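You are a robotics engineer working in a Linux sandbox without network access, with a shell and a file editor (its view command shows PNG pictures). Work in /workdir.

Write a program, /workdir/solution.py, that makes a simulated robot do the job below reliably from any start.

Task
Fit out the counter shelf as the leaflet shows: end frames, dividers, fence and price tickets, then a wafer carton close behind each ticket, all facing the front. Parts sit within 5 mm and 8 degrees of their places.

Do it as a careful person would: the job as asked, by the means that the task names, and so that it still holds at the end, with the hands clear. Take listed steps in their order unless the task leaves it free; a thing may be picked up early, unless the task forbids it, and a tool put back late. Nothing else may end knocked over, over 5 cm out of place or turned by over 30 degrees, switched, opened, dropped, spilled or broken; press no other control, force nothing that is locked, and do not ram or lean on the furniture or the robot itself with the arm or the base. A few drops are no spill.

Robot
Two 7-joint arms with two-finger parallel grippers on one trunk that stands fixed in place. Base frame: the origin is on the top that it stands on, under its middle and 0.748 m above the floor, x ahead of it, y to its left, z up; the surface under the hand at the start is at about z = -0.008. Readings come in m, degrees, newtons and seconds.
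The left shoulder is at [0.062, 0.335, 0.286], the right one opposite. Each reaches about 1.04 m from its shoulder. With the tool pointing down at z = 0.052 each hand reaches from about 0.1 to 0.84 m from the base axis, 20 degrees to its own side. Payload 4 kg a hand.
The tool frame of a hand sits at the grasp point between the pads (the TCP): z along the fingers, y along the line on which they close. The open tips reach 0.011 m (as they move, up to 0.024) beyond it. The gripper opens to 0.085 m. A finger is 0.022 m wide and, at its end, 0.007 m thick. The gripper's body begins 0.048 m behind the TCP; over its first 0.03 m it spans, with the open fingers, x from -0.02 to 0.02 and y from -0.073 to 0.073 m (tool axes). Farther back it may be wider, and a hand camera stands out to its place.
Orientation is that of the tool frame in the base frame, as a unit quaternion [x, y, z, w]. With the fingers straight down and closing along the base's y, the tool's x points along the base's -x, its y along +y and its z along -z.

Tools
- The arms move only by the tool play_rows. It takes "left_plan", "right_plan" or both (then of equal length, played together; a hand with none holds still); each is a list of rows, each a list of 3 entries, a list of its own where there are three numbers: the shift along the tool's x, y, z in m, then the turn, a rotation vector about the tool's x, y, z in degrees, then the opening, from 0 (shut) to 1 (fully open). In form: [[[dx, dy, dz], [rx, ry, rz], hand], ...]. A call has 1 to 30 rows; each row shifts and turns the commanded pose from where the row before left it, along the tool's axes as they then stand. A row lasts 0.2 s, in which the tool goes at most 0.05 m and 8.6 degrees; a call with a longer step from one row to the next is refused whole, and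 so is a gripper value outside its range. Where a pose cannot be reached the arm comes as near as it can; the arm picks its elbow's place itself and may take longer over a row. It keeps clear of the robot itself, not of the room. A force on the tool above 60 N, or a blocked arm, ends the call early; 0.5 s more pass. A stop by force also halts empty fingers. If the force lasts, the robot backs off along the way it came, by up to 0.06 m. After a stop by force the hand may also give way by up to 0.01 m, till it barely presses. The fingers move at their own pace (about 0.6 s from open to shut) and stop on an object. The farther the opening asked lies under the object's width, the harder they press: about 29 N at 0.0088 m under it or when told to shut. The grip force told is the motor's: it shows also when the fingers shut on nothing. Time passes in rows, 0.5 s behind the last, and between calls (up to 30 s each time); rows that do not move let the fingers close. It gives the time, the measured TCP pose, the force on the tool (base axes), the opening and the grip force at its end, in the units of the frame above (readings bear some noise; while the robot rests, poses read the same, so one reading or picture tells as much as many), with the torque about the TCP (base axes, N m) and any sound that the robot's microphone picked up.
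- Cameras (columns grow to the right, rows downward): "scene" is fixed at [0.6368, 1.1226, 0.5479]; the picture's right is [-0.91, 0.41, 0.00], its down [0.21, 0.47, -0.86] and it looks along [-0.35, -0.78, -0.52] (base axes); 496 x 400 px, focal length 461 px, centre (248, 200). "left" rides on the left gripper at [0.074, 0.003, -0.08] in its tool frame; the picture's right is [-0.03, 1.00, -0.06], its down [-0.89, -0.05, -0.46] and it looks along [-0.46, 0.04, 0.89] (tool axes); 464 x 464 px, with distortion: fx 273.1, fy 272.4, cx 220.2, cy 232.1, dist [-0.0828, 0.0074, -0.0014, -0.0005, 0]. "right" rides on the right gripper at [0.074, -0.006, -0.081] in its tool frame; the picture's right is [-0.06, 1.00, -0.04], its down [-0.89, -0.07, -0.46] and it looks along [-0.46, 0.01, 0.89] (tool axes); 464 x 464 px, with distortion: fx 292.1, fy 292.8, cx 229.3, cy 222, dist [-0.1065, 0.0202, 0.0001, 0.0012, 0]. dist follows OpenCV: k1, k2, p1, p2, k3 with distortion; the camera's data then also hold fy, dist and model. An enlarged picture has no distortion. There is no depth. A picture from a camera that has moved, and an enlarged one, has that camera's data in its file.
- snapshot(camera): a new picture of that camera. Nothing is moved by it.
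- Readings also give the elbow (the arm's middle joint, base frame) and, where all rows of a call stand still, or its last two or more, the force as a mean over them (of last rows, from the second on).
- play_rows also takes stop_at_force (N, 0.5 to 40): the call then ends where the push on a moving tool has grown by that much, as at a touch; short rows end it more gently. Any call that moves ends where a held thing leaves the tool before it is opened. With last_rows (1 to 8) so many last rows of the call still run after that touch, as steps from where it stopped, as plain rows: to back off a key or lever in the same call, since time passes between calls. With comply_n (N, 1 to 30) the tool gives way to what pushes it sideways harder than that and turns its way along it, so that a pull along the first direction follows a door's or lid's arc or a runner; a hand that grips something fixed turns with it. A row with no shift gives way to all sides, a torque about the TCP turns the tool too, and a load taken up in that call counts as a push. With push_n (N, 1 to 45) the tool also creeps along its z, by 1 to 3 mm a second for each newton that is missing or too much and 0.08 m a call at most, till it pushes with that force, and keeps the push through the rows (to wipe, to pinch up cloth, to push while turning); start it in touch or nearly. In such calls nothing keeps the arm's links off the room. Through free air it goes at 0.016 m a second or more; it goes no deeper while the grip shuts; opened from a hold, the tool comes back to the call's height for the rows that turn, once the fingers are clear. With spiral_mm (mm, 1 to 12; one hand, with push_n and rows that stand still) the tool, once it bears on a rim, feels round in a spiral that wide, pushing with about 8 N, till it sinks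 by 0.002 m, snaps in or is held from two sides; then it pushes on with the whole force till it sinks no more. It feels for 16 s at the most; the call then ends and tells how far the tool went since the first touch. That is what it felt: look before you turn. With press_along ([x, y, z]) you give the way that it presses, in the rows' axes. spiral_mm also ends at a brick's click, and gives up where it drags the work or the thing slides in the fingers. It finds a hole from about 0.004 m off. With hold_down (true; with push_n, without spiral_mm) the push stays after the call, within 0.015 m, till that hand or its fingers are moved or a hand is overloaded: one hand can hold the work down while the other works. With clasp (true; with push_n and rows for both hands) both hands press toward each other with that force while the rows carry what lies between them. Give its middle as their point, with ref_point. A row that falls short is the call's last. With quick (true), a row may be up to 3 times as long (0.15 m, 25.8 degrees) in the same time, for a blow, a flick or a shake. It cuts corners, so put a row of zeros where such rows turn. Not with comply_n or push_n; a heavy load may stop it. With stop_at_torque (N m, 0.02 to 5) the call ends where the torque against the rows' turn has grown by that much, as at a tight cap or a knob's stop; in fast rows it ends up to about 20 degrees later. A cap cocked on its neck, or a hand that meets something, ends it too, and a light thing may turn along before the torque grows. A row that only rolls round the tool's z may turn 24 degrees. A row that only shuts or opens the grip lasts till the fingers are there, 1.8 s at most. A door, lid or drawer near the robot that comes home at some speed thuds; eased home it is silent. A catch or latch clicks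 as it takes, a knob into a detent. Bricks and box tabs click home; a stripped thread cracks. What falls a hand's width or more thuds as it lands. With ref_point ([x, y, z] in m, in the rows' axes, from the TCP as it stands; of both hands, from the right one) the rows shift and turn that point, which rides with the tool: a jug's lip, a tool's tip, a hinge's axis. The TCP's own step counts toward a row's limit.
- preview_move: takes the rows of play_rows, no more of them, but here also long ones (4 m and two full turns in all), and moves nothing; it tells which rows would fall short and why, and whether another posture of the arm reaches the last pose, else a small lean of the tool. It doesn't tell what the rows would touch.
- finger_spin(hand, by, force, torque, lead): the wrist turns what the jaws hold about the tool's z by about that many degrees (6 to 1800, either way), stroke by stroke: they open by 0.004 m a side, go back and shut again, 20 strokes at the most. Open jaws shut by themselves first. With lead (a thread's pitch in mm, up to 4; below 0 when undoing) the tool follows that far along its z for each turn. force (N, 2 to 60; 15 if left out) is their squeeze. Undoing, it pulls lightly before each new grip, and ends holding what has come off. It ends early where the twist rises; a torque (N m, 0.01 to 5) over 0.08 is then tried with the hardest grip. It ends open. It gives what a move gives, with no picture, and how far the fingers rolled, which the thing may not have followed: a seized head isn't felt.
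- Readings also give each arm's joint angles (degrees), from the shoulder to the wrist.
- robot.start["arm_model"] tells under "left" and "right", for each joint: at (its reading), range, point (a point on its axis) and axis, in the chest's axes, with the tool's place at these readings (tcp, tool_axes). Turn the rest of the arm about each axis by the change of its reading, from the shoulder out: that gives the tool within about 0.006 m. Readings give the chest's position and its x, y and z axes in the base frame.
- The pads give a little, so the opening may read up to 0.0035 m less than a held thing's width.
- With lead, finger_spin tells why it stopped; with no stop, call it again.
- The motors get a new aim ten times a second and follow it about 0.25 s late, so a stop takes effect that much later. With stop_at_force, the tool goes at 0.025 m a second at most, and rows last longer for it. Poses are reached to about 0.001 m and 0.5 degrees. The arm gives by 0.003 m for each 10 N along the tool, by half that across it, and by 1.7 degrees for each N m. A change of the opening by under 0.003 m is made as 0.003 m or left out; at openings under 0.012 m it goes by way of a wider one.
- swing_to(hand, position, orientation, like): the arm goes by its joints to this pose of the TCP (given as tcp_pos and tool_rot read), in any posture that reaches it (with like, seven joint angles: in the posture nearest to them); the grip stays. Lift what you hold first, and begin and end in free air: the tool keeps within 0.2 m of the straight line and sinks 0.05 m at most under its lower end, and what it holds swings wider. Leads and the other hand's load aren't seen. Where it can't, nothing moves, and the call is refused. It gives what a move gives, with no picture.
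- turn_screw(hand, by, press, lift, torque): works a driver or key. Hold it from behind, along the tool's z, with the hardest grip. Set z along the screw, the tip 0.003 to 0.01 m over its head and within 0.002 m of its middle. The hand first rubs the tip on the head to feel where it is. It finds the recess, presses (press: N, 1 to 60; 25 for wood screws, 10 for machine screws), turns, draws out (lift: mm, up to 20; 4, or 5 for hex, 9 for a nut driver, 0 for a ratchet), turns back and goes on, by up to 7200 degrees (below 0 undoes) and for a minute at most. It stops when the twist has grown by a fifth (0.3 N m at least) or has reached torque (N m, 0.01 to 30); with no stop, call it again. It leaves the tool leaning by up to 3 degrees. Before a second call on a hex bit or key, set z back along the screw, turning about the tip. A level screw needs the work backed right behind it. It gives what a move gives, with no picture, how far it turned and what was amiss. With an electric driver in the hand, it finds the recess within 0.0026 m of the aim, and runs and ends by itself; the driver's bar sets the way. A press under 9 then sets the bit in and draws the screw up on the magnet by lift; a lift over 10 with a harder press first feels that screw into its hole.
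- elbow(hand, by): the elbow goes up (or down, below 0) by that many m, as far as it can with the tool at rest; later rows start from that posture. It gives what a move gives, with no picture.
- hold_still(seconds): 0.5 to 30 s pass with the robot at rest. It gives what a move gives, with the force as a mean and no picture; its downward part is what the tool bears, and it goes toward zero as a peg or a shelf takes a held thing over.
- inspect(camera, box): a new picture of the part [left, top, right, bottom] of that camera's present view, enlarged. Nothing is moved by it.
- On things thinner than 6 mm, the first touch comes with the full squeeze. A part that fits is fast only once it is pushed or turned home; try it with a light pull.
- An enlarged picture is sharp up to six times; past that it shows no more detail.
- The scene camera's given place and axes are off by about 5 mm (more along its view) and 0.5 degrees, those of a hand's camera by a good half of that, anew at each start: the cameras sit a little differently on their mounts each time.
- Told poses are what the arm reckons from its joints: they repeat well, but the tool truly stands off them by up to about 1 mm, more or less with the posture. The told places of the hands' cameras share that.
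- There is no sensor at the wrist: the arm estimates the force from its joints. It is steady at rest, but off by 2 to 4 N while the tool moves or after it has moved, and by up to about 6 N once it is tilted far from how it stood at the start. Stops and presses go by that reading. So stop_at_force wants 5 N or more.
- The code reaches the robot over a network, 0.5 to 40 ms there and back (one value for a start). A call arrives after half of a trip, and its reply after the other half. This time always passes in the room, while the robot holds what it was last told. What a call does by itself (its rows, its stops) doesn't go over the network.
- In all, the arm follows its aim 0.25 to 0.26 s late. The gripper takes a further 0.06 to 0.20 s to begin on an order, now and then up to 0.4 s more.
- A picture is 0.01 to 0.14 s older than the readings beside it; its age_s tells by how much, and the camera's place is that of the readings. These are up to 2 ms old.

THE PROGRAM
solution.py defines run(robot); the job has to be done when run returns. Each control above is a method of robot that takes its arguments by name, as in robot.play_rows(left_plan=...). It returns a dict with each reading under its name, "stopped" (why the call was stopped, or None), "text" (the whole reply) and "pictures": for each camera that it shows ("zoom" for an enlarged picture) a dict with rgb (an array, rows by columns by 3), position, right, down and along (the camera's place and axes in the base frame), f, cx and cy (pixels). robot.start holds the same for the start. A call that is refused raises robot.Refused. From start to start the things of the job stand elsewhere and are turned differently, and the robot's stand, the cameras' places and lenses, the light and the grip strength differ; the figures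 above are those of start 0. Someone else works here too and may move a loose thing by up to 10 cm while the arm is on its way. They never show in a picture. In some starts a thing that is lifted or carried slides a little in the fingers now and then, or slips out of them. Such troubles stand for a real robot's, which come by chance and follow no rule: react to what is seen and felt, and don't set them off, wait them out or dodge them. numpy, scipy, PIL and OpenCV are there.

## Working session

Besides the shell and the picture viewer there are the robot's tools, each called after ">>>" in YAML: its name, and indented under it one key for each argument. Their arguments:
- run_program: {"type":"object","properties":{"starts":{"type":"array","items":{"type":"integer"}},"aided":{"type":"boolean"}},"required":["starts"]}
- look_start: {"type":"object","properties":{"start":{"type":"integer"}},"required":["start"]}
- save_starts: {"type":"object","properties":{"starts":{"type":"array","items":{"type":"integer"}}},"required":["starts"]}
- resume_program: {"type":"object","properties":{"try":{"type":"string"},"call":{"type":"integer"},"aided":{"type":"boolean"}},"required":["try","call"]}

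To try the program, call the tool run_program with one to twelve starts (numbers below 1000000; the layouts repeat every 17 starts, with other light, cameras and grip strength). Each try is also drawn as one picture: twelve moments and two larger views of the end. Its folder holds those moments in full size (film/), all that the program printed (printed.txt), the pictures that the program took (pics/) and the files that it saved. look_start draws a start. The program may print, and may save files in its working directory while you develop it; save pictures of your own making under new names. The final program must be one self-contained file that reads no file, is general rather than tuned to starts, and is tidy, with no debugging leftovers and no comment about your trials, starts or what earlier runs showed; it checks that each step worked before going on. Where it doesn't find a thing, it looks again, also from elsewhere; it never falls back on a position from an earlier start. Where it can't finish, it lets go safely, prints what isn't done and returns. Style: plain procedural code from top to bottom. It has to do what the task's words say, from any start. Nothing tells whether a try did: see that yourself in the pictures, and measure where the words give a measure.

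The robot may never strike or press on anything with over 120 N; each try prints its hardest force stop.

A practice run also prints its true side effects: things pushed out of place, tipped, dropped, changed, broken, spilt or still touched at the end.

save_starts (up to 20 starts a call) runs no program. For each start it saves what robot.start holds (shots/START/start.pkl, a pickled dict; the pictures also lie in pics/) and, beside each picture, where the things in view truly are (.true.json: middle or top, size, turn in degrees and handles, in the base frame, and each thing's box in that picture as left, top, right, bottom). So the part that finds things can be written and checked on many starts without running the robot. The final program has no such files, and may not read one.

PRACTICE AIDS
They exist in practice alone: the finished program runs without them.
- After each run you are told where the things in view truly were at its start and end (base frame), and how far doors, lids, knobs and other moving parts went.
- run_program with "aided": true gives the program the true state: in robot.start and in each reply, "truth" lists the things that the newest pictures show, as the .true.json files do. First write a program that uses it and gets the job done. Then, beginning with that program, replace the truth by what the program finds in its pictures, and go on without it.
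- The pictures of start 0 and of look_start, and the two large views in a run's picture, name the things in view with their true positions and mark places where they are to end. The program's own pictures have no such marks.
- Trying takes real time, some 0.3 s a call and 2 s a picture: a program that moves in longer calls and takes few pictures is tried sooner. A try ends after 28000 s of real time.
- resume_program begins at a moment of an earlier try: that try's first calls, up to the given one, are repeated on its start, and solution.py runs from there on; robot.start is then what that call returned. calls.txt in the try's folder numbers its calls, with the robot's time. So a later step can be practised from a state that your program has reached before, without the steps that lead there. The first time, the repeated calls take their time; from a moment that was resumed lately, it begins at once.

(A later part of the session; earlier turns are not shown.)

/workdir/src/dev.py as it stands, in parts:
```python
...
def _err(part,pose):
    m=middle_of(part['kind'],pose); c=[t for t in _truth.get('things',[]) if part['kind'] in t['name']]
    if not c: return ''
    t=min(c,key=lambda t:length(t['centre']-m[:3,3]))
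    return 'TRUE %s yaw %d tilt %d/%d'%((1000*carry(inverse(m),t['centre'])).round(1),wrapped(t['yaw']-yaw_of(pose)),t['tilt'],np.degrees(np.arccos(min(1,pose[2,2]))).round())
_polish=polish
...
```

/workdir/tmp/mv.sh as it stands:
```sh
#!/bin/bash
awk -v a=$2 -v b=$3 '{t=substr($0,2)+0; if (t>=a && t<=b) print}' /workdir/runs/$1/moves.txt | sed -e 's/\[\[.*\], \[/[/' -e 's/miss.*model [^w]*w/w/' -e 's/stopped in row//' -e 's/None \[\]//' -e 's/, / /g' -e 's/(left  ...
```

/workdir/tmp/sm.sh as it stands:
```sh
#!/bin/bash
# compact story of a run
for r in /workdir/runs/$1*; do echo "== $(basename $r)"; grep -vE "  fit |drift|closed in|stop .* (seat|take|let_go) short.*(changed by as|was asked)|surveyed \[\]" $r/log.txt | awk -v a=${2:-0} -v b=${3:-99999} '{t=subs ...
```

```bash
cd /workdir; cat src/p5_grasps.py; cat src/p6_survey.py
```

```text
# ---------------------------------------------------------------- choosing grasps and routes

def wire_handles(kind):
    """Where a wire part can be taken: the spot, the way in, the closing direction, the width, the depth and the bother.

    A handle without depth is a pinch with the finger tips, on one wire or across two, for a part that lies flat.
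    """
    size, (along, across, _) = size_of(kind), np.eye(3)
    balance = 0.63 * size[2] * UP
    bars = sorted((a[2], radius) for a, b, radius in wires_of(kind) if a[2] == b[2])
    for x in (0, -0.018, 0.018, -0.034, 0.034) + ((-0.06, 0.06, -0.1, 0.1) if kind == "fence" else ()):
        yield x * along + size[2] * UP, -UP, across, size[1], 0.028, abs(x) / 0.04
    yield bars[0][0] * UP, UP, across, 2 * bars[0][1], 0.026, 3
    for side in (-1, 1) if kind != "fence" else ():
        yield balance + side * size[0] / 2 * along, -side * along, across, size[1], 0.026, 3
    for (a, b, radius), roll in itertools.product(wires_of(kind), (-30, 0, 30, 150, 180, 210)):
        way = Rotation.from_rotvec(np.radians(roll) * unit(b - a)).apply(across)
        for spot in beads(a, b, 0.018)[1:-1] if radius > 0.0013 else []:
            bother = 5 + length(spot - balance) / 0.02 + (roll % 180 != 0)
            yield spot, way, np.cross(way, unit(b - a)), 2 * radius, 0.0, bother
    for (lower, upper), side in itertools.product(itertools.combinations(bars, 2), (-1, 1)):
        low, high = lower[0] - lower[1], upper[0] + upper[1]
        for x in (0, -0.012, 0.012, -0.024, 0.024) if high - low < 0.07 else ():
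            spot = x * along + (low + high) / 2 * UP
            yield spot, side * across, UP, high - low, 0.0, 2 + length(spot - balance) / 0.012


def box_handles(kind):
    """The same for a ticket or a carton."""
    size, axes = size_of(kind), np.eye(3)
    for across, inward, along in itertools.permutations(range(3)):
        if size[across] > 0.07 or size[along] < 0.01:
            continue
        spare = size[along] / 2 - 0.016
        depths = [0.0] if size[inward] < 0.01 else [0.017, 0.013] if kind == "ticket" else [0.028, 0.02]
        for side, share, depth in itertools.product((-1, 1), (0, -0.5, 0.5, -1, 1) if spare > 0.005 else (0,), depths):
            spot = size[2] / 2 * UP + side * size[inward] / 2 * axes[inward] + share * spare * axes[along]
            bother = 1.5 * (across != 1) + 0.5 * abs(share) + 0.6 * (depth < depths[0])
            yield spot, -side * axes[inward], axes[across], size[across], depth, bother


@functools.lru_cache(maxsize=None)
def grasps_of(kind):
    """All grasps of a part; the poses of the tool and of the handle are given in the part's frame."""
    size, grasps = size_of(kind), []
    for spot, way, closing, width, depth, bother in (wire_handles if kind in BARS else box_handles)(kind):
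        margin = (0.02 if depth else 0.008) if kind in BARS else 0.018 if kind == "carton" else 0.013
        opening = round(min(width + margin, FULL_OPENING), 3)
        pitches = (0, -10, 10, -20, 20, -28, 28, -36, 36, -45, 45) if depth else (0, -13, 13, -26, 26)
        for side, pitch in itertools.product((-1, 1), pitches):
            handle = shift(*spot)
            handle[:3, :3] = np.column_stack([np.cross(side * closing, way), side * closing, way])
            tips = handle @ turn("y", pitch) @ shift(z=depth)
            tool = tips @ shift(z=-tip_reach(width))
            overhang = np.abs(tips[:3, 3] - size[2] / 2 * UP) - np.maximum(size / 2 - 0.008, 0.014)
            deepest = tool @ shift(z=0 if depth else PINCH_DEPTH)
            room = distances(carry(inverse(deepest), part_body(kind)[1]), hand_body(opening)[0]).min()
            if room > 0.001 and (not depth or overhang.max() < 0):
                more_bother = abs(pitch) / (60 if depth else 6) + max(0.004 - room, 0) / 0.002
                grasps.append({"tool": tool, "handle": handle, "width": width, "depth": depth, "opening": opening,
                               "number": len(grasps), "bother": bother + more_bother})
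    return grasps


def stand_off(tool, grasp):
    """Where the hand stops before it goes in for a grasp."""
    return tool @ shift(z=-grasp["depth"] - 0.04)


@functools.lru_cache(maxsize=None)
def rest_of_robot(hand):
    """What this arm keeps clear of by itself: the pole, and the other arm's column, shoulder and parked upper arm."""
    other = OTHER[hand]
    elbow = posture(other, hand_pose(*PARKING[other]))[0]
    return solids_of([rod(*POLE, 0.005), column(other, 0.062), rod(SHOULDER[other], elbow, 0.048)])


def crampedness(room, least, ample):
    return 3 * max(ample - room, 0) / (ample - least) if room > least else np.inf


def failures_at(part, hand, tool):
    """How often this hand has failed with the part at about this pose of the tool."""
    return sum(hand == other and np.abs((inverse(tool) @ failed - np.eye(4)) * (1, 1, 1, 15)).max() < 0.2
               for other, failed in part["failures"])


def awkwardness(part, pose, grasps, giver=None):
    """How awkward each grasp (columns) is for each hand (rows) with the part at this pose; infinite if impossible."""
    solids, behind = scenery(without=part), back_room()
    if giver:
        solids = np.vstack([solids, arm_solids(giver)])
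    table = np.full((len(HANDS), len(grasps)), np.inf)
    for grasp, costs in zip(grasps, table.T):
        tool = pose @ grasp["tool"]
        slant = np.degrees(np.arccos(np.clip(-tool[2, 2], -1, 1)))
        if slant > (75 if giver else 55):
            continue
        points = hand_body(grasp["opening"])[1]
        poses = (tool, stand_off(tool, grasp), shift(z=0 if giver else 0.13) @ tool)
        for row, hand in enumerate(HANDS):
            arms = [posture(hand, each) for each in poses] if hand != giver else [None]
            if not all(arms) or np.ptp([twist for _, twist in arms]) > 60:
                continue
            room = min(elbow_room(poses[i], arms[i][0], points, rest_of_robot(hand)) for i in (0, 2))
            stretch = max(abs(length(wrist_of(each) - SHOULDER[hand]) - 0.485) for each in poses)
            costs[row] = (crampedness(room, 0.012, 0.04) + crampedness(0.24 - stretch, 0, 0.03) / 2
                          + max(abs(arms[0][1]) - 110, 0) / 40 + slant / 40 + 2 * failures_at(part, hand, tool))
        if np.isfinite(costs).any():
            points, shut = carry(tool, points), carry(tool, hand_body(round(grasp["width"] + 0.002, 3))[1][::3])
            swept = [points, shut, points[::2] - 0.02 * tool[:3, 2]]
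            swept += [] if giver else [points[i::3] + 0.015 * (1 + i) * UP for i in range(3)]
            costs += crampedness(gap(np.vstack(swept), solids), 0.002, 0.008) + 3 * (gap(points[::5], behind) < 0)
    return table


def goal_poses(part):
    """The poses at which the part is in its place, or out of the way if it has to wait for its turn."""
    place = world["shelf"] @ part["place"]
    if part["waiting"]:
        return [pose for pose in stations(part) if abs((inverse(place) @ pose)[0, 3]) > 0.03]
    return [place @ turn("z", yaw) for yaw in ((0, 180) if part["kind"] in BARS else (0,))]


def stations(part):
    """Free places on the shelf where the part can be stood, to be taken again in another way."""
    family = [other for other in world["parts"] if SIZE[other["kind"]][:2] == SIZE[part["kind"]][:2]]
    places = [world["shelf"] @ other["place"] @ scaled(y=0.065 * (part["kind"] == "carton")) for other in family]
    return [place @ turn("z", yaw) for place in places for yaw in (0, 180)
            if all(other is part or other["lost"] or length((other["pose"] - place)[:3, 3]) > 0.05 for other in family)]


def routes(part):
    """Poses to set the part down at, the bother from each of them to its goal, and the least bother by hand and grasp."""
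    goals, stops, grasps = goal_poses(part), [] if part["waiting"] else stations(part), grasps_of(part["kind"])
    if not goals:
        raise Trouble("there is no room for it")
    tables = np.array([awkwardness(part, pose, grasps) for pose in goals + stops])
    rest_of_way = np.array([0] * len(goals) + [np.inf] * len(stops))[:, None, None]
    for _ in range(3):
        onward = (tables + rest_of_way).min(0) + [grasp["bother"] for grasp in grasps]
        rest_of_way = np.minimum(rest_of_way, EXTRA_CARRY + (tables + onward).min((1, 2), keepdims=True))
    return goals + stops, rest_of_way.ravel(), (tables + rest_of_way).min(0)


def meeting_pose(part, grasps):
    """A pose in the air at which each hand can hold the part by its grasp, or None."""
    left, right = (grasps[hand]["tool"] for hand in HANDS)
    points = {hand: carry(grasps[hand]["tool"], hand_body(grasps[hand]["opening"])[1]) for hand in HANDS}
    if not (-0.6 < left[:3, 2] @ right[:3, 2] < 0.5
            and gap(points["right"], hand_body(grasps["left"]["opening"])[0] @ inverse(left)) > 0.007):
        return None
    across, down = unit((right - left)[:3, 2]), unit((right + left)[:3, 2])
    frame = np.eye(4)
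    frame[:3, :3] = np.cross(down, across), across, -down
    body = np.vstack([*points.values(), part_body(part["kind"])[1]])[::3]
    solids = np.vstack([scenery(without=part), back_room()])
    spots = carry(world["shelf"], [(x, 0.05, z) for x in (-0.16, -0.05, 0.06, 0.17) for z in (0.21, 0.29)])
    for spot in sorted(spots, key=lambda spot: length(spot - pose_of(part)[:3, 3])):
        for yaw in (-30, -15, -45, 0):
            pose = shift(*spot) @ turn("z", yaw) @ frame @ shift(z=-size_of(part["kind"])[2] / 2)
            arms = [posture(hand, pose @ grasps[hand]["tool"] @ shift(z=z)) for hand in HANDS for z in (0.02, -0.08)]
            failed = any(failures_at(part, hand, pose @ grasps[hand]["tool"]) for hand in HANDS)
            if all(arm and abs(arm[1]) < 150 for arm in arms) and not failed and gap(carry(pose, body), solids) > 0.025:
                return pose
    return None


def exchange(part, hand, grasp, onward, times=2):
    """A pose at which to offer the part to the other hand so that it can get to its place, or None."""
    other = OTHER[hand]
    costs = onward[HANDS.index(other)]
    firm = [each for each in grasps_of(part["kind"]) if each["depth"] and abs(each["tool"][:3, 2] @ grasp["tool"][:3, 2]) < 0.6]
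    for next_grasp in sorted(firm, key=lambda each: each["bother"] + min(costs[each["number"]], 20))[:20 * times]:
        arrives = np.isfinite(costs[next_grasp["number"]])
        pose = meeting_pose(part, {hand: grasp, other: next_grasp}) if arrives or times > 1 else None
        if pose is not None and (arrives or exchange(part, other, next_grasp, onward, times - 1) is not None):
            return pose
    return None


def stands_upright(pose):
    return pose[2, 2] > 0.98


def ranked_grasps(part, onward):
    """Ways to take the part that lead to its goal, the best first: the bother, the hand and the grasp."""
    grasps = grasps_of(part["kind"])
    costs = awkwardness(part, pose_of(part), grasps, part["hand"]) + np.minimum(onward, HAND_OVER) + [grasp["bother"] for grasp in grasps]
    for row, number in zip(*np.unravel_index(np.argsort(costs, axis=None)[:24], costs.shape)):
        hand, grasp = HANDS[row], grasps[number]
        if np.isfinite(costs[row, number]):
            if np.isfinite(onward[row, number]) or exchange(part, hand, grasp, onward) is not None:
                yield costs[row, number], hand, grasp


def presses(part):
    """Ways to set the tips of the shut fingers on top of a part, given like grasps."""
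    body = carry(part["pose"], part_body(part["kind"])[1])
    for heading, tilt in chance.uniform((0, -45), (360, 45), (400, 2)):
        aim = 0.4 * body.mean(0) + 0.6 * chance.choice(body)
        spot = body[np.argmin(length((body - aim)[:, :2]) - body[:, 2] / 3)]
        tool = hand_pose(*spot, heading, tilt) @ shift(-0.011 * np.sign(tilt), 0, -tip_reach(0))
        yield {"tool": inverse(part["pose"]) @ tool, "width": 0.0, "opening": 0.0, "depth": 0.0,
               "bother": length((spot - body.mean(0))[:2]) / 0.015}


def ranked_drags(part):
    """Ways to draw a part to where it is easier to pick up, the best first: the bother, hand, press and new pose."""
    pose, solids, drags = part["pose"], scenery(without=part), []
    pivot, body = shift(*middle_of(part["kind"], pose)[:3, 3]), part_body(part["kind"])[1]
    least_room = min(gap(carry(pose, body), solids) - 0.001, 0.001)
    foremost = min(carry(inverse(world["shelf"]), pivot[:3, 3])[1], 0.02)
    usable = [press for press in presses(part) if np.isfinite(awkwardness(part, pose, [press])).any()][:30]
    for reach in np.linspace(0.01, 0.09, 200):
        change = chance.uniform(-1, 1, 6) * (reach, reach, 0, 0, 0, 0.04 / max(size_of(part["kind"])))
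        poses = [about(pivot, nudge(share * change)) @ pose for share in np.linspace(0, 1, 7)]
        stays_on_top = carry(inverse(world["shelf"]), pivot[:3, 3] + change[:3])[1] > foremost
        if len(drags) < 25 and stays_on_top and gap(np.vstack([carry(each, body) for each in poses]), solids) > least_room:
            costs = np.max([awkwardness(part, each, usable) for each in poses[::2]], axis=0) + [press["bother"] for press in usable]
            if np.isfinite(costs).any():
                row, number = np.unravel_index(costs.argmin(), costs.shape)
                picking = min(awkwardness(part, poses[-1], grasps_of(part["kind"])).min(), 12 - length(change[:3]) / 0.03)
                drags.append((costs.min() + 2 * picking, HANDS[row], usable[number], poses[-1]))
    return sorted(drags, key=lambda drag: drag[0])


# ---------------------------------------------------------------- looking round

def begin(robot):
    world.clear()
    world.update({"robot": robot, "readings": dict(robot.start), "site": None, "parts": [], "insert drawn out": 0.0,
                  "cast": {hand: np.ones(3) for hand in HANDS}})
    world["opening"] = {hand: FULL_OPENING for hand in HANDS}
    world["lens"] = {hand: look(hand) for hand in HANDS}
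    world["mount"] = {hand: inverse(tool_pose(hand)) @ world["lens"][hand]["told"] for hand in HANDS}


def search_shelf():
    """Look over the counter in front of the left arm until the shelf's sockets show."""
    for x, y, heading in ((0.33, 0.35, 135), (0.36, 0.33, 45), (0.4, 0.2, 0), (0.42, 0.48, 90), (0.27, 0.25, -45)):
        area = corners((0.36, 0.36, 0.05)) + (x, y, 0)
        found = guess_shelf([look_at("left", area, from_above(heading, 12), 0.38, heading)], least=9)
        if found:
            return found
    raise Trouble("the shelf was not found")


def gauge_camera(hand):
    """Calibrate a hand's camera on the shelf's sockets; the left one also measures the shelf."""
    middle = 0.0 if hand == "left" else 0.1
    yaw, sockets = yaw_of(world["shelf"]) + chance.uniform(-10, 10), carry(world["shelf"], world["scale"] * SOCKETS)
    views = []
    for x, half, distance, heading, slant in ((middle, 0.17 - middle / 2, 0.32, 270, 0),
                                              (0.12, 0.05, 0.25, 180, 12), (1.6 * middle - 0.12, 0.05, 0.25, 180, 12),
                                              (0, 0.17, 0.42, 180, 30), (middle, 0.17 - middle / 2, 0.32, 90, 5)):
        points = np.vstack([socket + corners((0.02, 0.02, 0)) for socket in sockets[np.abs(SOCKETS[:, 0] - x) < half]])
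        views.append(look_at(hand, points, from_above(yaw + heading, slant), distance, yaw + heading))
    if calibrate(hand, views, measure_kit=hand == "left") > 0.1:
        raise Trouble(f"the {hand} camera does not see the shelf where it was")
    pixels = np.vstack([view["rgb"][::8, ::8].reshape(-1, 3) + 1.0 for view in views])
    world["cast"][hand] = np.median(pixels / pixels.mean(1, keepdims=True), axis=0)
    world["counter"] = world["shelf"][2, 3]


def measure_shelf():
    """Find the shelf, measure the kit on it and calibrate both cameras."""
    world.update({"scale": 1.0, "counter": 0.0, "shelf": None, "mount error": {hand: np.eye(4) for hand in HANDS}})
    park("right")
    world["shelf"], world["scale"] = search_shelf()
    if world["site"] is None:
        world["site"] = world["shelf"]
    gauge_camera("left")
    park("left")
    gauge_camera("right")
    world["parts"] = list_parts()
    for table in (part_body, grasps_of):
        table.cache_clear()


def list_parts():
    """The parts, each with its place on the shelf. The pocket that both hands reach best is filled last."""
    rails = [("end frame", RAILS[0]), ("end frame", RAILS[-1])] + [("divider", x) for x in RAILS[1:-1]]
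    entries = [(kind, "dark", scaled(x, 0.05, 0.03) @ turn("z", 90)) for kind, x in rails]
    entries += [("ticket", COLOURS[lane], scaled(LANES[lane], -0.054, 0.008)) for lane in (3, 2, 0, 1)]
    entries += [("fence", "dark", scaled(0, -0.024, 0.03))]
    entries += [("carton", colour, scaled(x, 0.0025, 0.03)) for colour, x in zip(COLOURS, LANES)]
    return [{"kind": kind, "colour": colour, "place": place, "supply": "block" if kind in BARS else "insert",
             "pose": None, "home": None, "lost": True, "doubtful": False, "waiting": False, "sureness": 0.0,
             "hand": None, "grip": None, "grasp": None, "failures": []} for kind, colour, place in entries]


def name_of(part):
    return part["kind"] if part["kind"] in BARS else f"{part['colour']} {part['kind']}"


def frame_points(part, *poses):
    """A few points spread over the part at these poses, to aim a camera at."""
    box = corners(size_of(part["kind"]))
    return np.vstack([carry(pose, np.vstack([box, (box + box.mean(0)) / 2])) for pose in poses])


def viewer(point):
    """The hand whose camera gets best at this point; the other one makes way."""
    near_right, near_left = (length((point - SHOULDER[hand])[:2]) for hand in ("right", "left"))
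    hand = "right" if near_right < 0.6 or (near_left < 0.2 and near_right < 0.7) else "left"
    get_ready(hand)
    return hand


def look_from(hand, points, directions, distance, part=None):
    """Pictures of the points from as many of these directions as the hand gets to."""
    rise(hand)
    set_opening(hand, FULL_OPENING)
    views = []
    for direction in directions:
        with contextlib.suppress(Trouble):
            views.append(look_at(hand, points, direction, distance, part=part))
    if not views:
        raise Trouble(f"the {hand} camera has no view")
    return views


def look_round(hand, middle, width):
    """Pictures of the area round middle from above and from all sides."""
    azimuth = yaw_of(world["shelf"]) - chance.uniform(50, 90)
    area = carry(shift(*middle[:2], world["counter"]) @ turn("z", azimuth), corners((width, width, 0.12), 0.03))
    return look_from(hand, area, [UP] + [from_above(azimuth + angle, 22) for angle in range(0, 360, 72)], 0.36)


def read_prints(part, pose, views, flips):
    """The pose turned by that one of the flips which suits the prints; the first has the benefit of the doubt."""
    options = [about(middle_of(part["kind"], pose), flip) @ pose for flip in flips]
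    if part["kind"] in BARS:
        return pose
    misfits = np.array([print_misfit(part, option, views) for option in options])
    misfits[0] -= part["sureness"]
    part["sureness"] = min(np.diff(np.sort(misfits))[0], 0.25)
    return options[misfits.argmin()]


def half_turns():
    """The turns about its middle after which a box fills the same room; the first two keep it upright."""
    return [np.eye(4)] + [turn(axis, 180) for axis in "zxy"]


def look_alikes(kind, pose):
    """This pose and, for a fence that is not upright, those at which most of its ladder would look the same."""
    if kind != "fence" or stands_upright(pose):
        return [pose]
    ladder, cell = scaled(z=BARS[kind][1]), (SIZE[kind][0] - 0.004) / 8
    return [pose @ scaled(x=cells * cell) @ about(ladder, turn("x", flip)) for cells in range(-2, 3) for flip in (0, 180)]


def at_home(part):
    """Whether the part is still in its slot in the supply, for all that is known."""
    if part["pose"] is None:
        return True
    return part["home"] is not None and np.allclose(pose_of(part)[:3], part["home"][:3], rtol=0, atol=(0.2, 0.2, 0.2, 0.01))


def follow_shelf(views, free_hand):
    """Check on the pictures where the shelf stands, with all that is on it. Returns how far it has shifted."""
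    before = world["shelf"]
    load = [part for part in world["parts"] if not part["lost"] and is_over_shelf(part["kind"], part["pose"])]
    if shelf_is_gone(views) and not any(fit_standing(part, part["pose"], views)[1] > 0.7 for part in load if not part["hand"]):
        views = look_round(free_hand, carry(before, (0, 0.04, 0)), 0.36)
        if shelf_is_gone(views):
            found = guess_shelf(views, least=7)
            if not found:
                raise Trouble("the shelf was not found")
            world["shelf"] = found[0]
    drift = shelf_drift(views)
    if drift is not None and (world["shelf"] is not before or length(carry(drift, SOCKETS) - SOCKETS).mean() > 0.0018):
        world["shelf"] = world["shelf"] @ drift
    for part in load:
        part["pose"] = world["shelf"] @ inverse(before) @ part["pose"]
    return length(carry(world["shelf"] - before, SOCKETS)).max()


def common_change(pairs):
    """The level shift and turn that best takes the first pose of each pair to the second, half turns aside."""
    if not pairs:
        return np.eye(4)
    old, new = np.mean(pairs, axis=0)[:, :2, 3]
    angle = np.mean([wrapped(2 * (yaw_of(b) - yaw_of(a))) / 2 for a, b in pairs])
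    return shift(*new) @ turn("z", angle) @ shift(*-old)


def survey(supply):
    """Find the parts that stand in the drilled block or in the delivery insert."""
    hand, x, width = ("left", -0.29, 0.3) if supply == "block" else ("right", 0.29, 0.24)
    family = [part for part in world["parts"] if part["supply"] == supply]
    parts = sorted(filter(at_home, family), key=lambda part: -np.prod(SIZE[part["kind"]]))
    homes = [(part, part["home"]) for part in family if part["home"] is not None]
    middle = np.mean([home[:3, 3] for _, home in homes], axis=0) if homes else carry(world["site"], (x, 0.02, 0))
    get_ready(hand)
    views = look_round(hand, middle, width)
    for part in family:
        part.update(lost=part["lost"] or at_home(part), home=None)
    for aside in ((0, 0, 0), (0, 0.07, 0), (-0.08, -0.04, 0), (0.08, -0.04, 0)):
        missing = [part for part in parts if part["lost"]]
        spot = middle + world["site"][:3, :3] @ aside
        if missing and any(aside):
            views = look_round(hand, spot, width)
        for part in missing:
            pose = detect(part, views, spot, upright=True)
            if pose is not None:
                part.update(pose=fit_standing(part, pose, views)[0], lost=False, sureness=0.0)
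        for part in missing:
            if not part["lost"]:
                part["pose"] = read_prints(part, part["pose"], views, half_turns()[:2])
                part["doubtful"] = part["kind"] not in BARS and part["sureness"] < 0.05
    for part in parts:
        part["home"] = None if part["lost"] else part["pose"]
    change = common_change([(home, part["home"]) for part, home in homes if part["home"] is not None])
    for part, home in homes:
        if part["home"] is None:
            part["home"] = change @ home


def examine(part):
    """Look closely at a part from three sides and bring its pose up to date; if it is not there it is lost."""
    pose = part["pose"]
    directions = [from_above(yaw_of(pose) + side, slant) for side, slant in ((-90, 28), (0, 0), (90, 28))]
    views = look_from(viewer(pose[:3, 3]), frame_points(part, pose), directions, 0.26, part)
    leeway = (0.006, 0.006, 0.004, 6, *[0.4 / size_of(part["kind"])[0]] * 2)
    fits = [polish(part, each, views, leeway) for each in look_alikes(part["kind"], pose)]
    pose, match, _ = max(fits, key=lambda fit: fit[1])
    settled = fit_standing(part, stood_up(part, pose), views) if stands_upright(pose) else fit_lying(part, pose, views)
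    if settled[1] > max(match - 0.05, 0.6):
        pose, match, _ = settled
    if match > 0.6:
        part.update(pose=read_prints(part, pose, views, half_turns()[:2 if at_home(part) else 4]), doubtful=False)
    elif at_home(part):
        survey(part["supply"])
    else:
        part["lost"] = True


def search_for(part):
    """Look for a lost part, first where it was last and then all over the counter."""
    last = part["pose"] if part["pose"] is not None else world["shelf"]
    places = carry(world["site"], [(0, 0, 0), (-0.3, 0, 0), (0.3, 0, 0), (0.15, 0.2, 0), (-0.2, 0.2, 0)])
    for middle in (last[:3, 3], *sorted(places, key=lambda place: length(place - last[:3, 3]))):
        views = look_round(viewer(middle), middle, 0.22)
        slots = [slot for slot in (part["home"], *stations(part)[::2]) if slot is not None]
        fits = [fit_standing(part, slot, views) for slot in slots if length(slot[:2, 3] - middle[:2]) < 0.15]
        pose = next((pose for pose, match, seen in fits if match > 0.8 and seen > 0.25), None)
        pose = detect(part, views, middle, upright=False) if pose is None else pose
        if pose is not None:
            flips = sorted(half_turns(), key=lambda flip: angle_between(last, pose @ flip))
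            part["sureness"] = 0.02
            part.update(pose=read_prints(part, pose, views, flips), lost=False, doubtful=True)
            return
    raise Trouble("it was not found")
```

```bash
cd /workdir; sed -i 's/np.arccos(min(1,pose\[2,2\]))/np.arccos(np.clip(pose[2,2],-1,1))/' src/dev.py; tmp/sm.sh 028_start213; python3 tmp/tr.py 028_start216
```

```text
== 028_start213
54v13 survey insert;88v19 survey block;120v25 take E ;(L 47 1 4 d0.028 w0.0039);157v26 set_down E L [-153 49 29];178v34 take E ;(L 47 10 3 d0.028 w0.0039);198v35 set_down E L [153 49 29];215v38 stop L lower the force on the tool changed by as muc;219v43 take D ;(L 48 0 -2 d0.028 w0.0039);239v44 set_down D L [-77 49 29];242v44 stop L travel the held thing left the tool;242v44 !the L hand did not arrive (the held thing left the tool;242v44 !SLIP;242v44 search_for D ;244v44 stop L look_from None heard: thud;267v50 examine D ;287v53 take D ;(L -20 -0 -6 d0.0 w0.0033);301v54 hand_over D L [44 29 195];325v57 take D L;331v57 ELBOW R [0.3741, -0.2932, 0.5641] [0.278, -0.248, 0.636] [0.1 0.2 -0.2] None;(R -1 0 59 d0.028 w0.0039);345v58 set_down D R [77 49 29];358v58 stop R travel the arm was blocked (upper arm on somet;358v58 !the R hand did not arrive (the arm was blocked (upper arm on something outside);358v58 set_down D R [77 49 29];362v58 stop R travel the arm was blocked (upper arm on somet;362v58 !the R hand did not arrive (the arm was blocked (upper arm on something outside);362v58 set_down D R [77 49 29];366v58 stop R travel the arm was blocked (upper arm on somet;366v58 !the R hand did not arrive (the arm was blocked (upper arm on something outside);366v58 set_down D R [77 49 29];370v58 stop R travel the arm was blocked (upper arm on somet;370v58 !the R hand did not arrive (the arm was blocked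 (upper arm on something outside);370v58 set_down D R [77 49 29];375v58 stop R travel the arm was blocked (upper arm on somet;375v58 !the R hand did not arrive (the arm was blocked (upper arm on something outside);375v58 set_down D R [77 49 29];380v58 stop R travel the arm was blocked;380v58 !the R hand did not arrive (the arm was blocked;380v58 hand_over D R [150 42 269];411v61 take D R;(L 59 10 0 d0.026 w0.0039);429v62 hand_over D L [161 49 261];433v62 stop R park the arm was blocked (upper arm on some;433v62 !the R hand did not arrive (the arm was blocked (upper arm on something outside);433v62 lay_aside D L;445v62 stop L lay_aside the force on the tool changed by as much;449v62 take D ;(L 48 -0 -2 d0.028 w0.0039);468v63 set_down D L [-0 49 29];491v71 take D ;(L 47 -0 -2 d0.028 w0.0039);514v72 set_down D L [77 49 29];531v75 stop L lower the force on the tool changed by as muc;567v84 examine D ;585v87 search_for D ;612v93 examine D ;641v96 take D ;641v96 drag D ;658v96 stop L drag the force on the tool changed by as much;661v96 !no hand could get at it.;661v96 examine D ;690v99 take D ;690v99 drag D ;707v99 stop L drag the force on the tool changed by as much;710v99 !no hand could get at it.;710v99 examine D ;732v102 take D ;732v102 drag D ;754v102 stop L drag the force on the tool changed by as much;758v102 !no hand could get at it.;758v102 examine D ;803v109 search_for D ;836v115 examine D ;864v118 Traceback (most recent call last):; File "solution.py", line 2112, in run; try: _run(_Proxy(robot)); ~~~~^^^^^^^^^^^^^^^; File "solution.py", line 2000, in run; fit_out(); ~~~~~~~^^; File "solution.py", line 1991, in fit_out; if not carry_out(kind) and not last_round:; ~~~~~~~~~^^^^^^; File "solution.py", line 1976, in carry_out; install(part); ~~~~~~~^^^^^^; File "solution.py",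 line 1880, in install; step(part); ~~~~^^^^^^; File "solution.py", line 2074, in g; log(name,name_of(part),part['hand'] or '',*[(1000*carry(inverse(world['shelf']),p[:3,3])); ~^^^^^^^^^; File "solution.py", line 1521, in examine; settled = fit_standing(part, stood_up(part, pose), views) if stands_upR(pose) else fit_ly; ~~~~~~~~~^^^^^^^^^^^^^^^^^^^; File "solution.py", line 664, in fit_lying; return polish(part, level @ pose, views, (0.003, 0.003, 0.003, 0, 0, 0.15 / max(size_of(p; File "solution.py", line 2066, in polish; log(' fit',who,name_of(part) if 'review' in who else '','m %.2f s %.2f'%(m,s),(1000*d[:3,; ~~~~^^^^^^^^; File "solution.py", line 2059, in _err; return 'TRUE %s yaw %d tilt %d/%d'%((1000*carry(inverse(m),t['centre'])).round(1),wrapped; ~~~~~~~~~~~~~~~~~~~~~~~~~~~^~~~~~~~~~~~~~~~~~~~~~~~~~~~~~~~~~~~~~~~~~~~~~~~~~~~~~~~~~~~~~;ValueError: cannot convert float NaN to integer;;864v118 END;
028_start216
   v148-149(793s) block [-285, -79, 82] yaw-93 tilt13
   v152-153(816s) honey [3, -11, -4] yaw-20 tilt22
   v152-153(816s) pandan [-4, -9, 0] yaw-1 tilt0
   v152-153(816s) block [-57, 47, -81] yaw-180 tilt0
```

```bash
cd /workdir; tmp/mv.sh 028_start213 320 400 | cut -c1-200; awk '{t=substr($0,2)+0; if (t>=320 && t<=365) print}' runs/028_start213/moves.txt | sed -e 's/miss[^q]*q/ q/' | cut -c1-420
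```

```text
[324.6 v56] r [0.376 0.225 0.295 30.0 -0.0 15.0]] w 0.0851 0.1 F [2.0 0.6 0.1] 
[328.6 v57] r [0.376 0.225 0.295 30.278 0.071 15.137]] w 0.0243 0.0 F [1.8 0.5 -0.1] 
[331.4 v57] r [0.301 0.239 0.254 -0.776 0.655 58.948]] w 0.0243 0.0 F [1.3 -0.1 -0.5] 
[341.5 v58] r [[0.3 0.297 0.219 -0.555 0.484 58.958]] w 0.0243 0.0 F [0.6 0.6 -1.1] 
[342.8 v58] r [0.3 0.297 0.219 -1.075 0.739 58.918]] w 0.0034 26.2 F [0.4 0.0 -0.5] 
[344.2 v58] l [0.333 0.339 0.212 -179.456 -0.712 60.099]] w 0.0106 0.1 F [-2.4 0.4 -0.5] 
[345.9 v58] l [[0.333 0.356 0.222 -179.456 -0.712 60.099]] w 0.0106 0.0 F [-1.6 -2.6 -1.8] 
[352.0 v58] l [0.22 0.6 0.34 50.0 -0.0 -0.0]] w 0.0106 0.1 F [-1.0 -0.7 -1.4] 
[354.1] SWING left [-10.7 -1.3 48.8 101.2 0.7 79.2 9.7] [-10.9 -0.7 49.1 100.9 0.3 79.7 9.7] None
[358.1 v58] r [0.34 0.278 0.123 127.799 -0.0 -0.0]] w 0.0034 26.6 F [3.2 -0.9 -1.5]  8 : the arm was blocked (upper arm on somethi
[361.1] SWING left [-10.9 -0.7 49.1 100.9 0.3 79.6 9.7] [-10.9 -0.7 49.1 100.9 0.3 79.6 9.7] None
[362.3 v58] r [0.34 0.278 0.123 127.799 -0.0 -0.0]] w 0.0034 26.2 F [1.4 -0.7 -1.5]  2 : the arm was blocked (upper arm on somethi
[365.4] SWING left [-10.9 -0.7 49.1 100.9 0.3 79.7 9.7] [-10.9 -0.7 49.1 100.9 0.3 79.6 9.7] None
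[366.6 v58] r [0.34 0.278 0.123 127.799 -0.0 -0.0]] w 0.0034 26.4 F [1.6 -1.1 -2.1]  2 : the arm was blocked (upper arm on somethi
[369.6] SWING left [-10.9 -0.7 49.1 100.9 0.3 79.6 9.7] [-10.9 -0.7 49.1 100.9 0.3 79.6 9.7] None
[370.7 v58] r [0.34 0.278 0.123 127.799 -0.0 -0.0]] w 0.0034 26.2 F [1.3 0.1 -0.1]  2 : the arm was blocked (upper arm on somethin
[374.3] SWING left [-10.9 -0.7 49.1 100.9 0.3 79.6 9.7] [-10.9 -0.7 49.1 100.9 0.3 79.6 9.7] None
[375.4 v58] r [0.34 0.278 0.123 127.799 -0.0 -0.0]] w 0.0034 26.1 F [2.8 -1.8 -1.1]  3 : the arm was blocked (upper arm on somethi
[378.5] SWING left [-10.9 -0.7 49.1 100.9 0.3 79.6 9.7] [-10.9 -0.7 49.1 100.9 0.3 79.6 9.7] None
[380.4 v58] r [0.34 0.278 0.123 127.799 -0.0 -0.0]] w 0.0034 26.5 F [2.3 -0.7 -0.5]  3 : the arm was blocked; the commanded pose i
[383.6] SWING left [-10.9 -0.7 49.1 100.9 0.3 79.6 9.7] [-10.9 -0.7 49.1 100.9 0.3 79.6 9.7] None
[386.8 v58] r [0.224 0.209 0.278 60.0 -45.0 -0.0]] w 0.0034 26.8 F [2.1 0.6 -0.8] 
[388.3 v58] l [0.22 0.601 0.34 50.158 -0.007 -0.256]] w 0.0847 0.1 F [-1.2 -0.3 -1.4] 
[392.7 v58] l [0.334 0.235 0.417 150.0 -0.0 15.0]] w 0.0847 0.0 F [-1.0 1.2 0.0] 
[324.6 v56] r [[0.289, 0.222, 0.295, 149.647, 0.345, -14.974], [0.376, 0.225, 0.295, 30.0, -0.0, 15.0], [0.376, 0.225, 0.295, 30.0, -0.0, 15.0]]  q [48.9, 43.8, -12.3, 46.3, -5.0, 83.6, -26.9] model (-23, 30) w 0.0851 0.1 F [2.0, 0.6, 0.1] None []
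[328.6 v57] r [[0.376, 0.225, 0.295, 30.278, 0.071, 15.137], [0.376, 0.225, 0.295, 30.278, 0.071, 15.137]]  q [48.9, 43.9, -12.4, 46.3, -5.0, 83.6, -26.9] model (-23, 30) w 0.0243 0.0 F [1.8, 0.5, -0.1] None []
[331.4 v57] r [[0.376, 0.225, 0.295, 30.278, 0.071, 15.137], [0.301, 0.239, 0.254, -0.776, 0.655, 58.948], [0.301, 0.239, 0.254, -0.776, 0.655, 58.948]]  q [8.4, 49.4, -70.1, 112.8, -47.1, -12.4, 4.5] model (46, 245) w 0.0243 0.0 F [1.3, -0.1, -0.5] None []
[341.5 v58] r [[0.3, 0.297, 0.219, -0.555, 0.484, 58.958]]  q [35.5, 39.9, -31.4, 106.5, 47.3, -17.5, -104.0] model (51, 104) w 0.0243 0.0 F [0.6, 0.6, -1.1] None []
[342.8 v58] r [[0.3, 0.297, 0.219, -1.075, 0.739, 58.918], [0.3, 0.297, 0.219, -1.075, 0.739, 58.918]]  q [35.8, 40.0, -30.9, 106.6, 47.0, -18.2, -103.5] model (52, 103) w 0.0034 26.2 F [0.4, 0.0, -0.5] None []
[344.2 v58] l [[0.333, 0.339, 0.212, -179.456, -0.712, 60.099], [0.333, 0.339, 0.212, -179.456, -0.712, 60.099]]  q [-10.9, 41.8, 50.9, 117.6, -45.9, 104.1, -88.6] model (111, 160) w 0.0106 0.1 F [-2.4, 0.4, -0.5] None []
[345.9 v58] l [[0.333, 0.356, 0.222, -179.456, -0.712, 60.099]]  q [-15.0, 39.9, 47.4, 114.9, -43.9, 104.2, -91.4] model (112, 143) w 0.0106 0.0 F [-1.6, -2.6, -1.8] None []
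[352.0 v58] l [[0.333, 0.356, 0.222, -179.458, -0.71, 60.0], [0.22, 0.6, 0.34, 50.0, -0.0, -0.0], [0.22, 0.6, 0.34, 50.0, -0.0, -0.0]]  q [-10.7, -1.3, 48.8, 101.2, 0.7, 79.2, 9.7] model (-10, 9) w 0.0106 0.1 F [-1.0, -0.7, -1.4] None []
[354.1] SWING left [-10.7, -1.3, 48.8, 101.2, 0.7, 79.2, 9.7] [-10.9, -0.7, 49.1, 100.9, 0.3, 79.7, 9.7] None
[358.1 v58] r [[0.301, 0.298, 0.22, -0.865, 0.361, 59.332], [0.182, 0.178, 0.217, 10.691, 1.745, 53.12], [0.288, 0.211, 0.26, 99.006, -5.128, 23.664], [0.34, 0.278, 0.225, 127.799, -0.0, -0.0], [0.34, 0.278, 0.123, 127.799, -0.0, -0.0]]  q [7.5, 48.6, -74.9, 119.4, 70.9, 10.5, -106.5] model (40, 259) w 0.0034 26.6 F [3.2, -0.9, -1.5] stopped in row 8 (right hand): the arm was blocked (upper arm on something outside);
[361.1] SWING left [-10.9, -0.7, 49.1, 100.9, 0.3, 79.6, 9.7] [-10.9, -0.7, 49.1, 100.9, 0.3, 79.6, 9.7] None
[362.3 v58] r [[0.187, 0.18, 0.223, 18.495, 0.118, 50.13], [0.34, 0.278, 0.223, 127.799, -0.0, -0.0], [0.34, 0.278, 0.123, 127.799, -0.0, -0.0]]  q [7.0, 51.1, -78.4, 117.9, 69.1, 15.4, -103.1] model (37, 277) w 0.0034 26.2 F [1.4, -0.7, -1.5] stopped in row 2 (right hand): the arm was blocked (upper arm on something outside); the c []
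```

```bash
cd /workdir; cat src/p2_shapes.py
```

```text
# ---------------------------------------------------------------- shapes
# A prism is given by its two end faces. A solid is a prism given by ten outward planes.

def brick(x, y, z):
    return np.array([[(x[0], y[0], h), (x[1], y[0], h), (x[1], y[1], h), (x[0], y[1], h)] for h in z])


def rod(a, b, radius):
    along = unit(np.subtract(b, a))
    across = unit(np.cross(along, (0, 1, 0) if abs(along[1]) < 0.9 else UP))
    angles = (np.arange(8)[:, None] + 0.5) * np.pi / 4
    ring = 1.05 * radius * (np.cos(angles) * across + np.sin(angles) * np.cross(along, across))
    return np.array([ring + a, ring + b])


def solids_of(prisms):
    solids = []
    for prism in prisms:
        axis = prism[1, 0] - prism[0, 0]
        normals = unit(np.vstack([np.cross(np.roll(prism[0], 1, 0) - prism[0], axis), axis, axis]))
        planes = np.column_stack([normals, -(normals * np.vstack([prism[0], prism[:, 0]])).sum(1)])
        planes *= -np.sign(planes @ np.r_[prism.mean((0, 1)), 1])[:, None]
        solids.append(planes[np.arange(10) % len(planes)])
    return np.reshape(solids, (-1, 10, 4))


def beads(a, b, pitch):
    """Evenly spread points from a to b, at most a pitch apart."""
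    return np.linspace(a, b, int(np.ceil(length(np.subtract(b, a)).max() / pitch)) + 1)


def skin_of(prism, pitch):
    """Points all over a prism's surface."""
    face = prism[0]
    rings = [np.vstack([beads(a, b, pitch)[1:] for a, b in zip(ring, np.roll(ring, 1, 0))])
             for ring in beads(face, 0.9 * face.mean(0) + 0.1 * face, 2 * pitch)]
    axis = prism[1, 0] - face[0]
    return np.vstack([*beads(rings[0], rings[0] + axis, pitch), *rings[1:], *(ring + axis for ring in rings[1:])])


def distances(points, solids):
    """How far each point (columns) lies outside each solid (rows)."""
    planes = solids.transpose(1, 0, 2).reshape(-1, 4).astype(np.float32)
    heights = planes[:, :3] @ points.T.astype(np.float32) + planes[:, 3:]
    return heights.reshape(10, len(solids), len(points)).max(0)


def gap(points, solids):
    """The least distance between the points and the solids, as far as it is under 5 cm."""
    near = distances(points[::12], solids).min(1) < 0.09
    return distances(points, solids[near]).min(initial=0.05)


def screened(eye, points, solids, beyond=-0.004):
    """Whether a solid cuts the line of sight to each point, up to so far beyond it."""
    rays = points - eye
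    height = (solids @ np.r_[eye, 1]).T[..., None].astype(np.float32)
    slope = (solids[..., :3].transpose(1, 0, 2) @ unit(rays).T).astype(np.float32) + 1e-9
    crossing = -height / slope
    enter = np.where(slope < 0, crossing, 0).max(0)
    leave = np.where(slope > 0, crossing, np.inf).min(0)
    return (enter < np.minimum(leave, length(rays) + beyond)).any(0)


def tip_reach(opening):
    """How far the finger tips stand beyond the TCP at this opening."""
    return np.sqrt(0.0572 ** 2 - (opening / 2 - 0.005) ** 2) - 0.033


def hand_prisms(opening):
    """The hand in the tool frame, from the fingers back to the wrist."""
    pad, tip = opening / 2, tip_reach(opening)
    knuckle_y = np.interp(opening, (0, 0.0425), (0.0625, 0.069))
    knuckle_z = np.interp(opening, (0, FULL_OPENING), (-0.066, -0.088))
    finger = [(pad, tip), (pad + 0.007, tip), (pad + 0.012, tip - 0.009),
              (pad + 0.013, tip - 0.038), (pad, tip - 0.038)]
    link = [(pad, tip - 0.038), (pad + 0.015, tip - 0.038), (0.02, -0.08), (0.006, -0.08)]
    knuckle = [(pad + 0.013, tip - 0.038), (pad + 0.029, tip - 0.043), (knuckle_y, knuckle_z + 0.003),
               (knuckle_y, knuckle_z - 0.007), (0.035, -0.095), (0.02, -0.08)]
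    prisms = [np.array([[(x, side * y, z) for y, z in outline] for x in (-half, half)])
              for outline, half in ((finger, 0.011), (link, 0.0195), (knuckle, 0.0135))
              for side in (-1, 1)]
    return prisms + [brick((-0.016, 0.016), (-0.042, 0.042), (-0.048, -0.095)),
                     brick((-0.053, -0.03), (-0.018, 0.018), (-0.08, -0.12)),
                     brick((0.064, 0.098), (-0.02, 0.02), (-0.076, -0.115)),
                     brick((0.03, 0.08), (-0.046, 0.046), (-0.138, -0.168)),
                     rod((0, 0, -0.095), (0, 0, -0.35), 0.039)]


@functools.lru_cache(maxsize=None)
def hand_body(opening):
    """The hand's solids and points on its surface, in the tool frame."""
    prisms = hand_prisms(opening)
    pitches = [0.004] * 2 + [0.008] * 4 + [0.012] * 4 + [0.02]
    return solids_of(prisms), np.vstack([skin_of(*pair) for pair in zip(prisms, pitches)])


def wires_of(kind):
    """The straight pieces of a wire part: their ends and radius."""
    half, top, bend = SIZE[kind][0] / 2 - 0.002, SIZE[kind][2] - 0.002, 0.0085
    side = [(half, 0.002), (half, top - bend), (half - 0.29 * bend, top - 0.29 * bend), (half - bend, top)]
    hoop = side + [(-x, z) for x, z in side[::-1]]
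    pieces = [(a, b, 0.002) for a, b in zip(hoop, hoop[1:])]
    pieces += [((-half, z), (half, z), 0.0017) for z in BARS[kind]]
    if kind == "fence":
        pieces += [((x, BARS[kind][0]), (x, top), 0.001) for x in np.linspace(-half, half, 9)[1:-1]]
    scale = world["scale"]
    return [(scale * np.array([a[0], 0, a[1]]), scale * np.array([b[0], 0, b[1]]), scale * radius)
            for a, b, radius in pieces]


@functools.lru_cache(maxsize=None)
def part_body(kind):
    """A part's solids and points all over it, in its own frame."""
    if kind in BARS:
        wires = wires_of(kind)
        return solids_of([rod(*wire) for wire in wires]), np.vstack([beads(a, b, 0.004) for a, b, _ in wires])
    x, y, z = size_of(kind)
    prism = brick((-x / 2, x / 2), (-y / 2, y / 2), (0, z))
    return solids_of([prism]), skin_of(prism, 0.006)


def pose_of(part):
    return tool_pose(part["hand"]) @ inverse(part["grasp"]) if part["hand"] else part["pose"]


def middle_of(kind, pose):
    return pose @ shift(z=size_of(kind)[2] / 2)


def is_over_shelf(kind, pose):
    x, y, _ = carry(inverse(world["shelf"]), middle_of(kind, pose)[:3, 3]) / world["scale"]
    return abs(x) < 0.168 and -0.06 < y < 0.124


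def stood_up(part, pose):
    """The pose nearest to this one at which the part stands upright, in its seat on the shelf or in the supply."""
    floor = part["place"][2, 3] if is_over_shelf(part["kind"], pose) else SUPPLY_FLOOR
    x, y, _ = carry(pose, 0.7 * size_of(part["kind"])[2] * UP)
    return shift(x, y, world["counter"] + floor) @ turn("z", yaw_of(pose))


def shelf_solids():
    prisms = [brick((-0.168, 0.168), (-0.048, 0.124), (0, 0.028)),
              brick((-0.154, 0.154), (-0.06, -0.048), (0, 0.03)),
              brick((-0.166, 0.166), (0.116, 0.124), (0, 0.154))]
    prisms += [rod(socket * (1, 1, 0), socket - (0, 0, 0.002), RIM_OUTER) for socket in SOCKETS]
    return solids_of([world["scale"] * prism for prism in prisms]) @ inverse(world["shelf"])


def supply_prisms():
    """The drilled block and the delivery insert, as they lie round the slots of their parts."""
    for supply in ("block", "insert"):
        feet = [carry(part["home"], corners(size_of(part["kind"]))[:4])[:, :2] for part in world["parts"]
                if part["supply"] == supply and part["home"] is not None]
        if feet:
            middle, sides, angle = cv2.minAreaRect(np.float32(np.vstack(feet)))
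            rim = cv2.boxPoints((middle, np.add(sides, 0.028), angle))
            yield np.array([[(x, y, world["counter"] + z) for x, y in rim] for z in (0, SUPPLY_TOP - 0.002)])


def column(hand, radius):
    return rod(SHOULDER[hand] * (1, 1, 0), SHOULDER[hand] + 0.05 * UP, radius)


def scenery(without=None):
    """The solids of all that stands still. Tops are taken a little low, since finger tips may touch them."""
    robot = [column(hand, 0.052) for hand in HANDS]
    robot += [rod((0, 0, -0.01), (0, 0, 0.08), 0.05), rod((-0.08, 0, 0.115), (0.06, 0, 0.115), 0.025), rod(*POLE, 0.025)]
    solids = [solids_of([brick((-2, 2), (-2, 2), (-1, world["counter"] - 0.002))] + robot + [*supply_prisms()])]
    if world["shelf"] is not None:
        solids.append(shelf_solids())
    return np.vstack(solids + [part_body(part["kind"])[0] @ inverse(part["pose"]) for part in world["parts"]
                               if part is not without and not part["hand"] and not part["lost"]])


def back_room():
    """The room that belongs to the leaflet and to the wall, behind the site where the shelf was first seen."""
    wall = solids_of([brick((0.46, 1), (-2, 2), (-1, 2))]) @ turn("z", 45)
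    if world["site"] is None:
        return wall
    slope = np.array([[(x, y, z) for y, z in ((0.17, 0), (0.35, 0.27), (0.6, 0.27), (0.6, 0))] for x in (-0.35, 0.4)])
    return np.vstack([wall, solids_of([slope]) @ inverse(world["site"])])


def wrist_of(pose):
    return pose[:3, 3] - WRIST_BEHIND_TCP * pose[:3, 2]


def arm_solids(hand):
    """The arm and its hand as they stand now."""
    pose, elbow = tool_pose(hand), np.array(world["readings"][hand + "_elbow"])
    links = solids_of([rod(SHOULDER[hand], elbow, 0.05), rod(elbow, wrist_of(pose), 0.05)])
    return np.vstack([links, hand_body(round(grip_width(hand), 3))[0] @ inverse(pose)])
```

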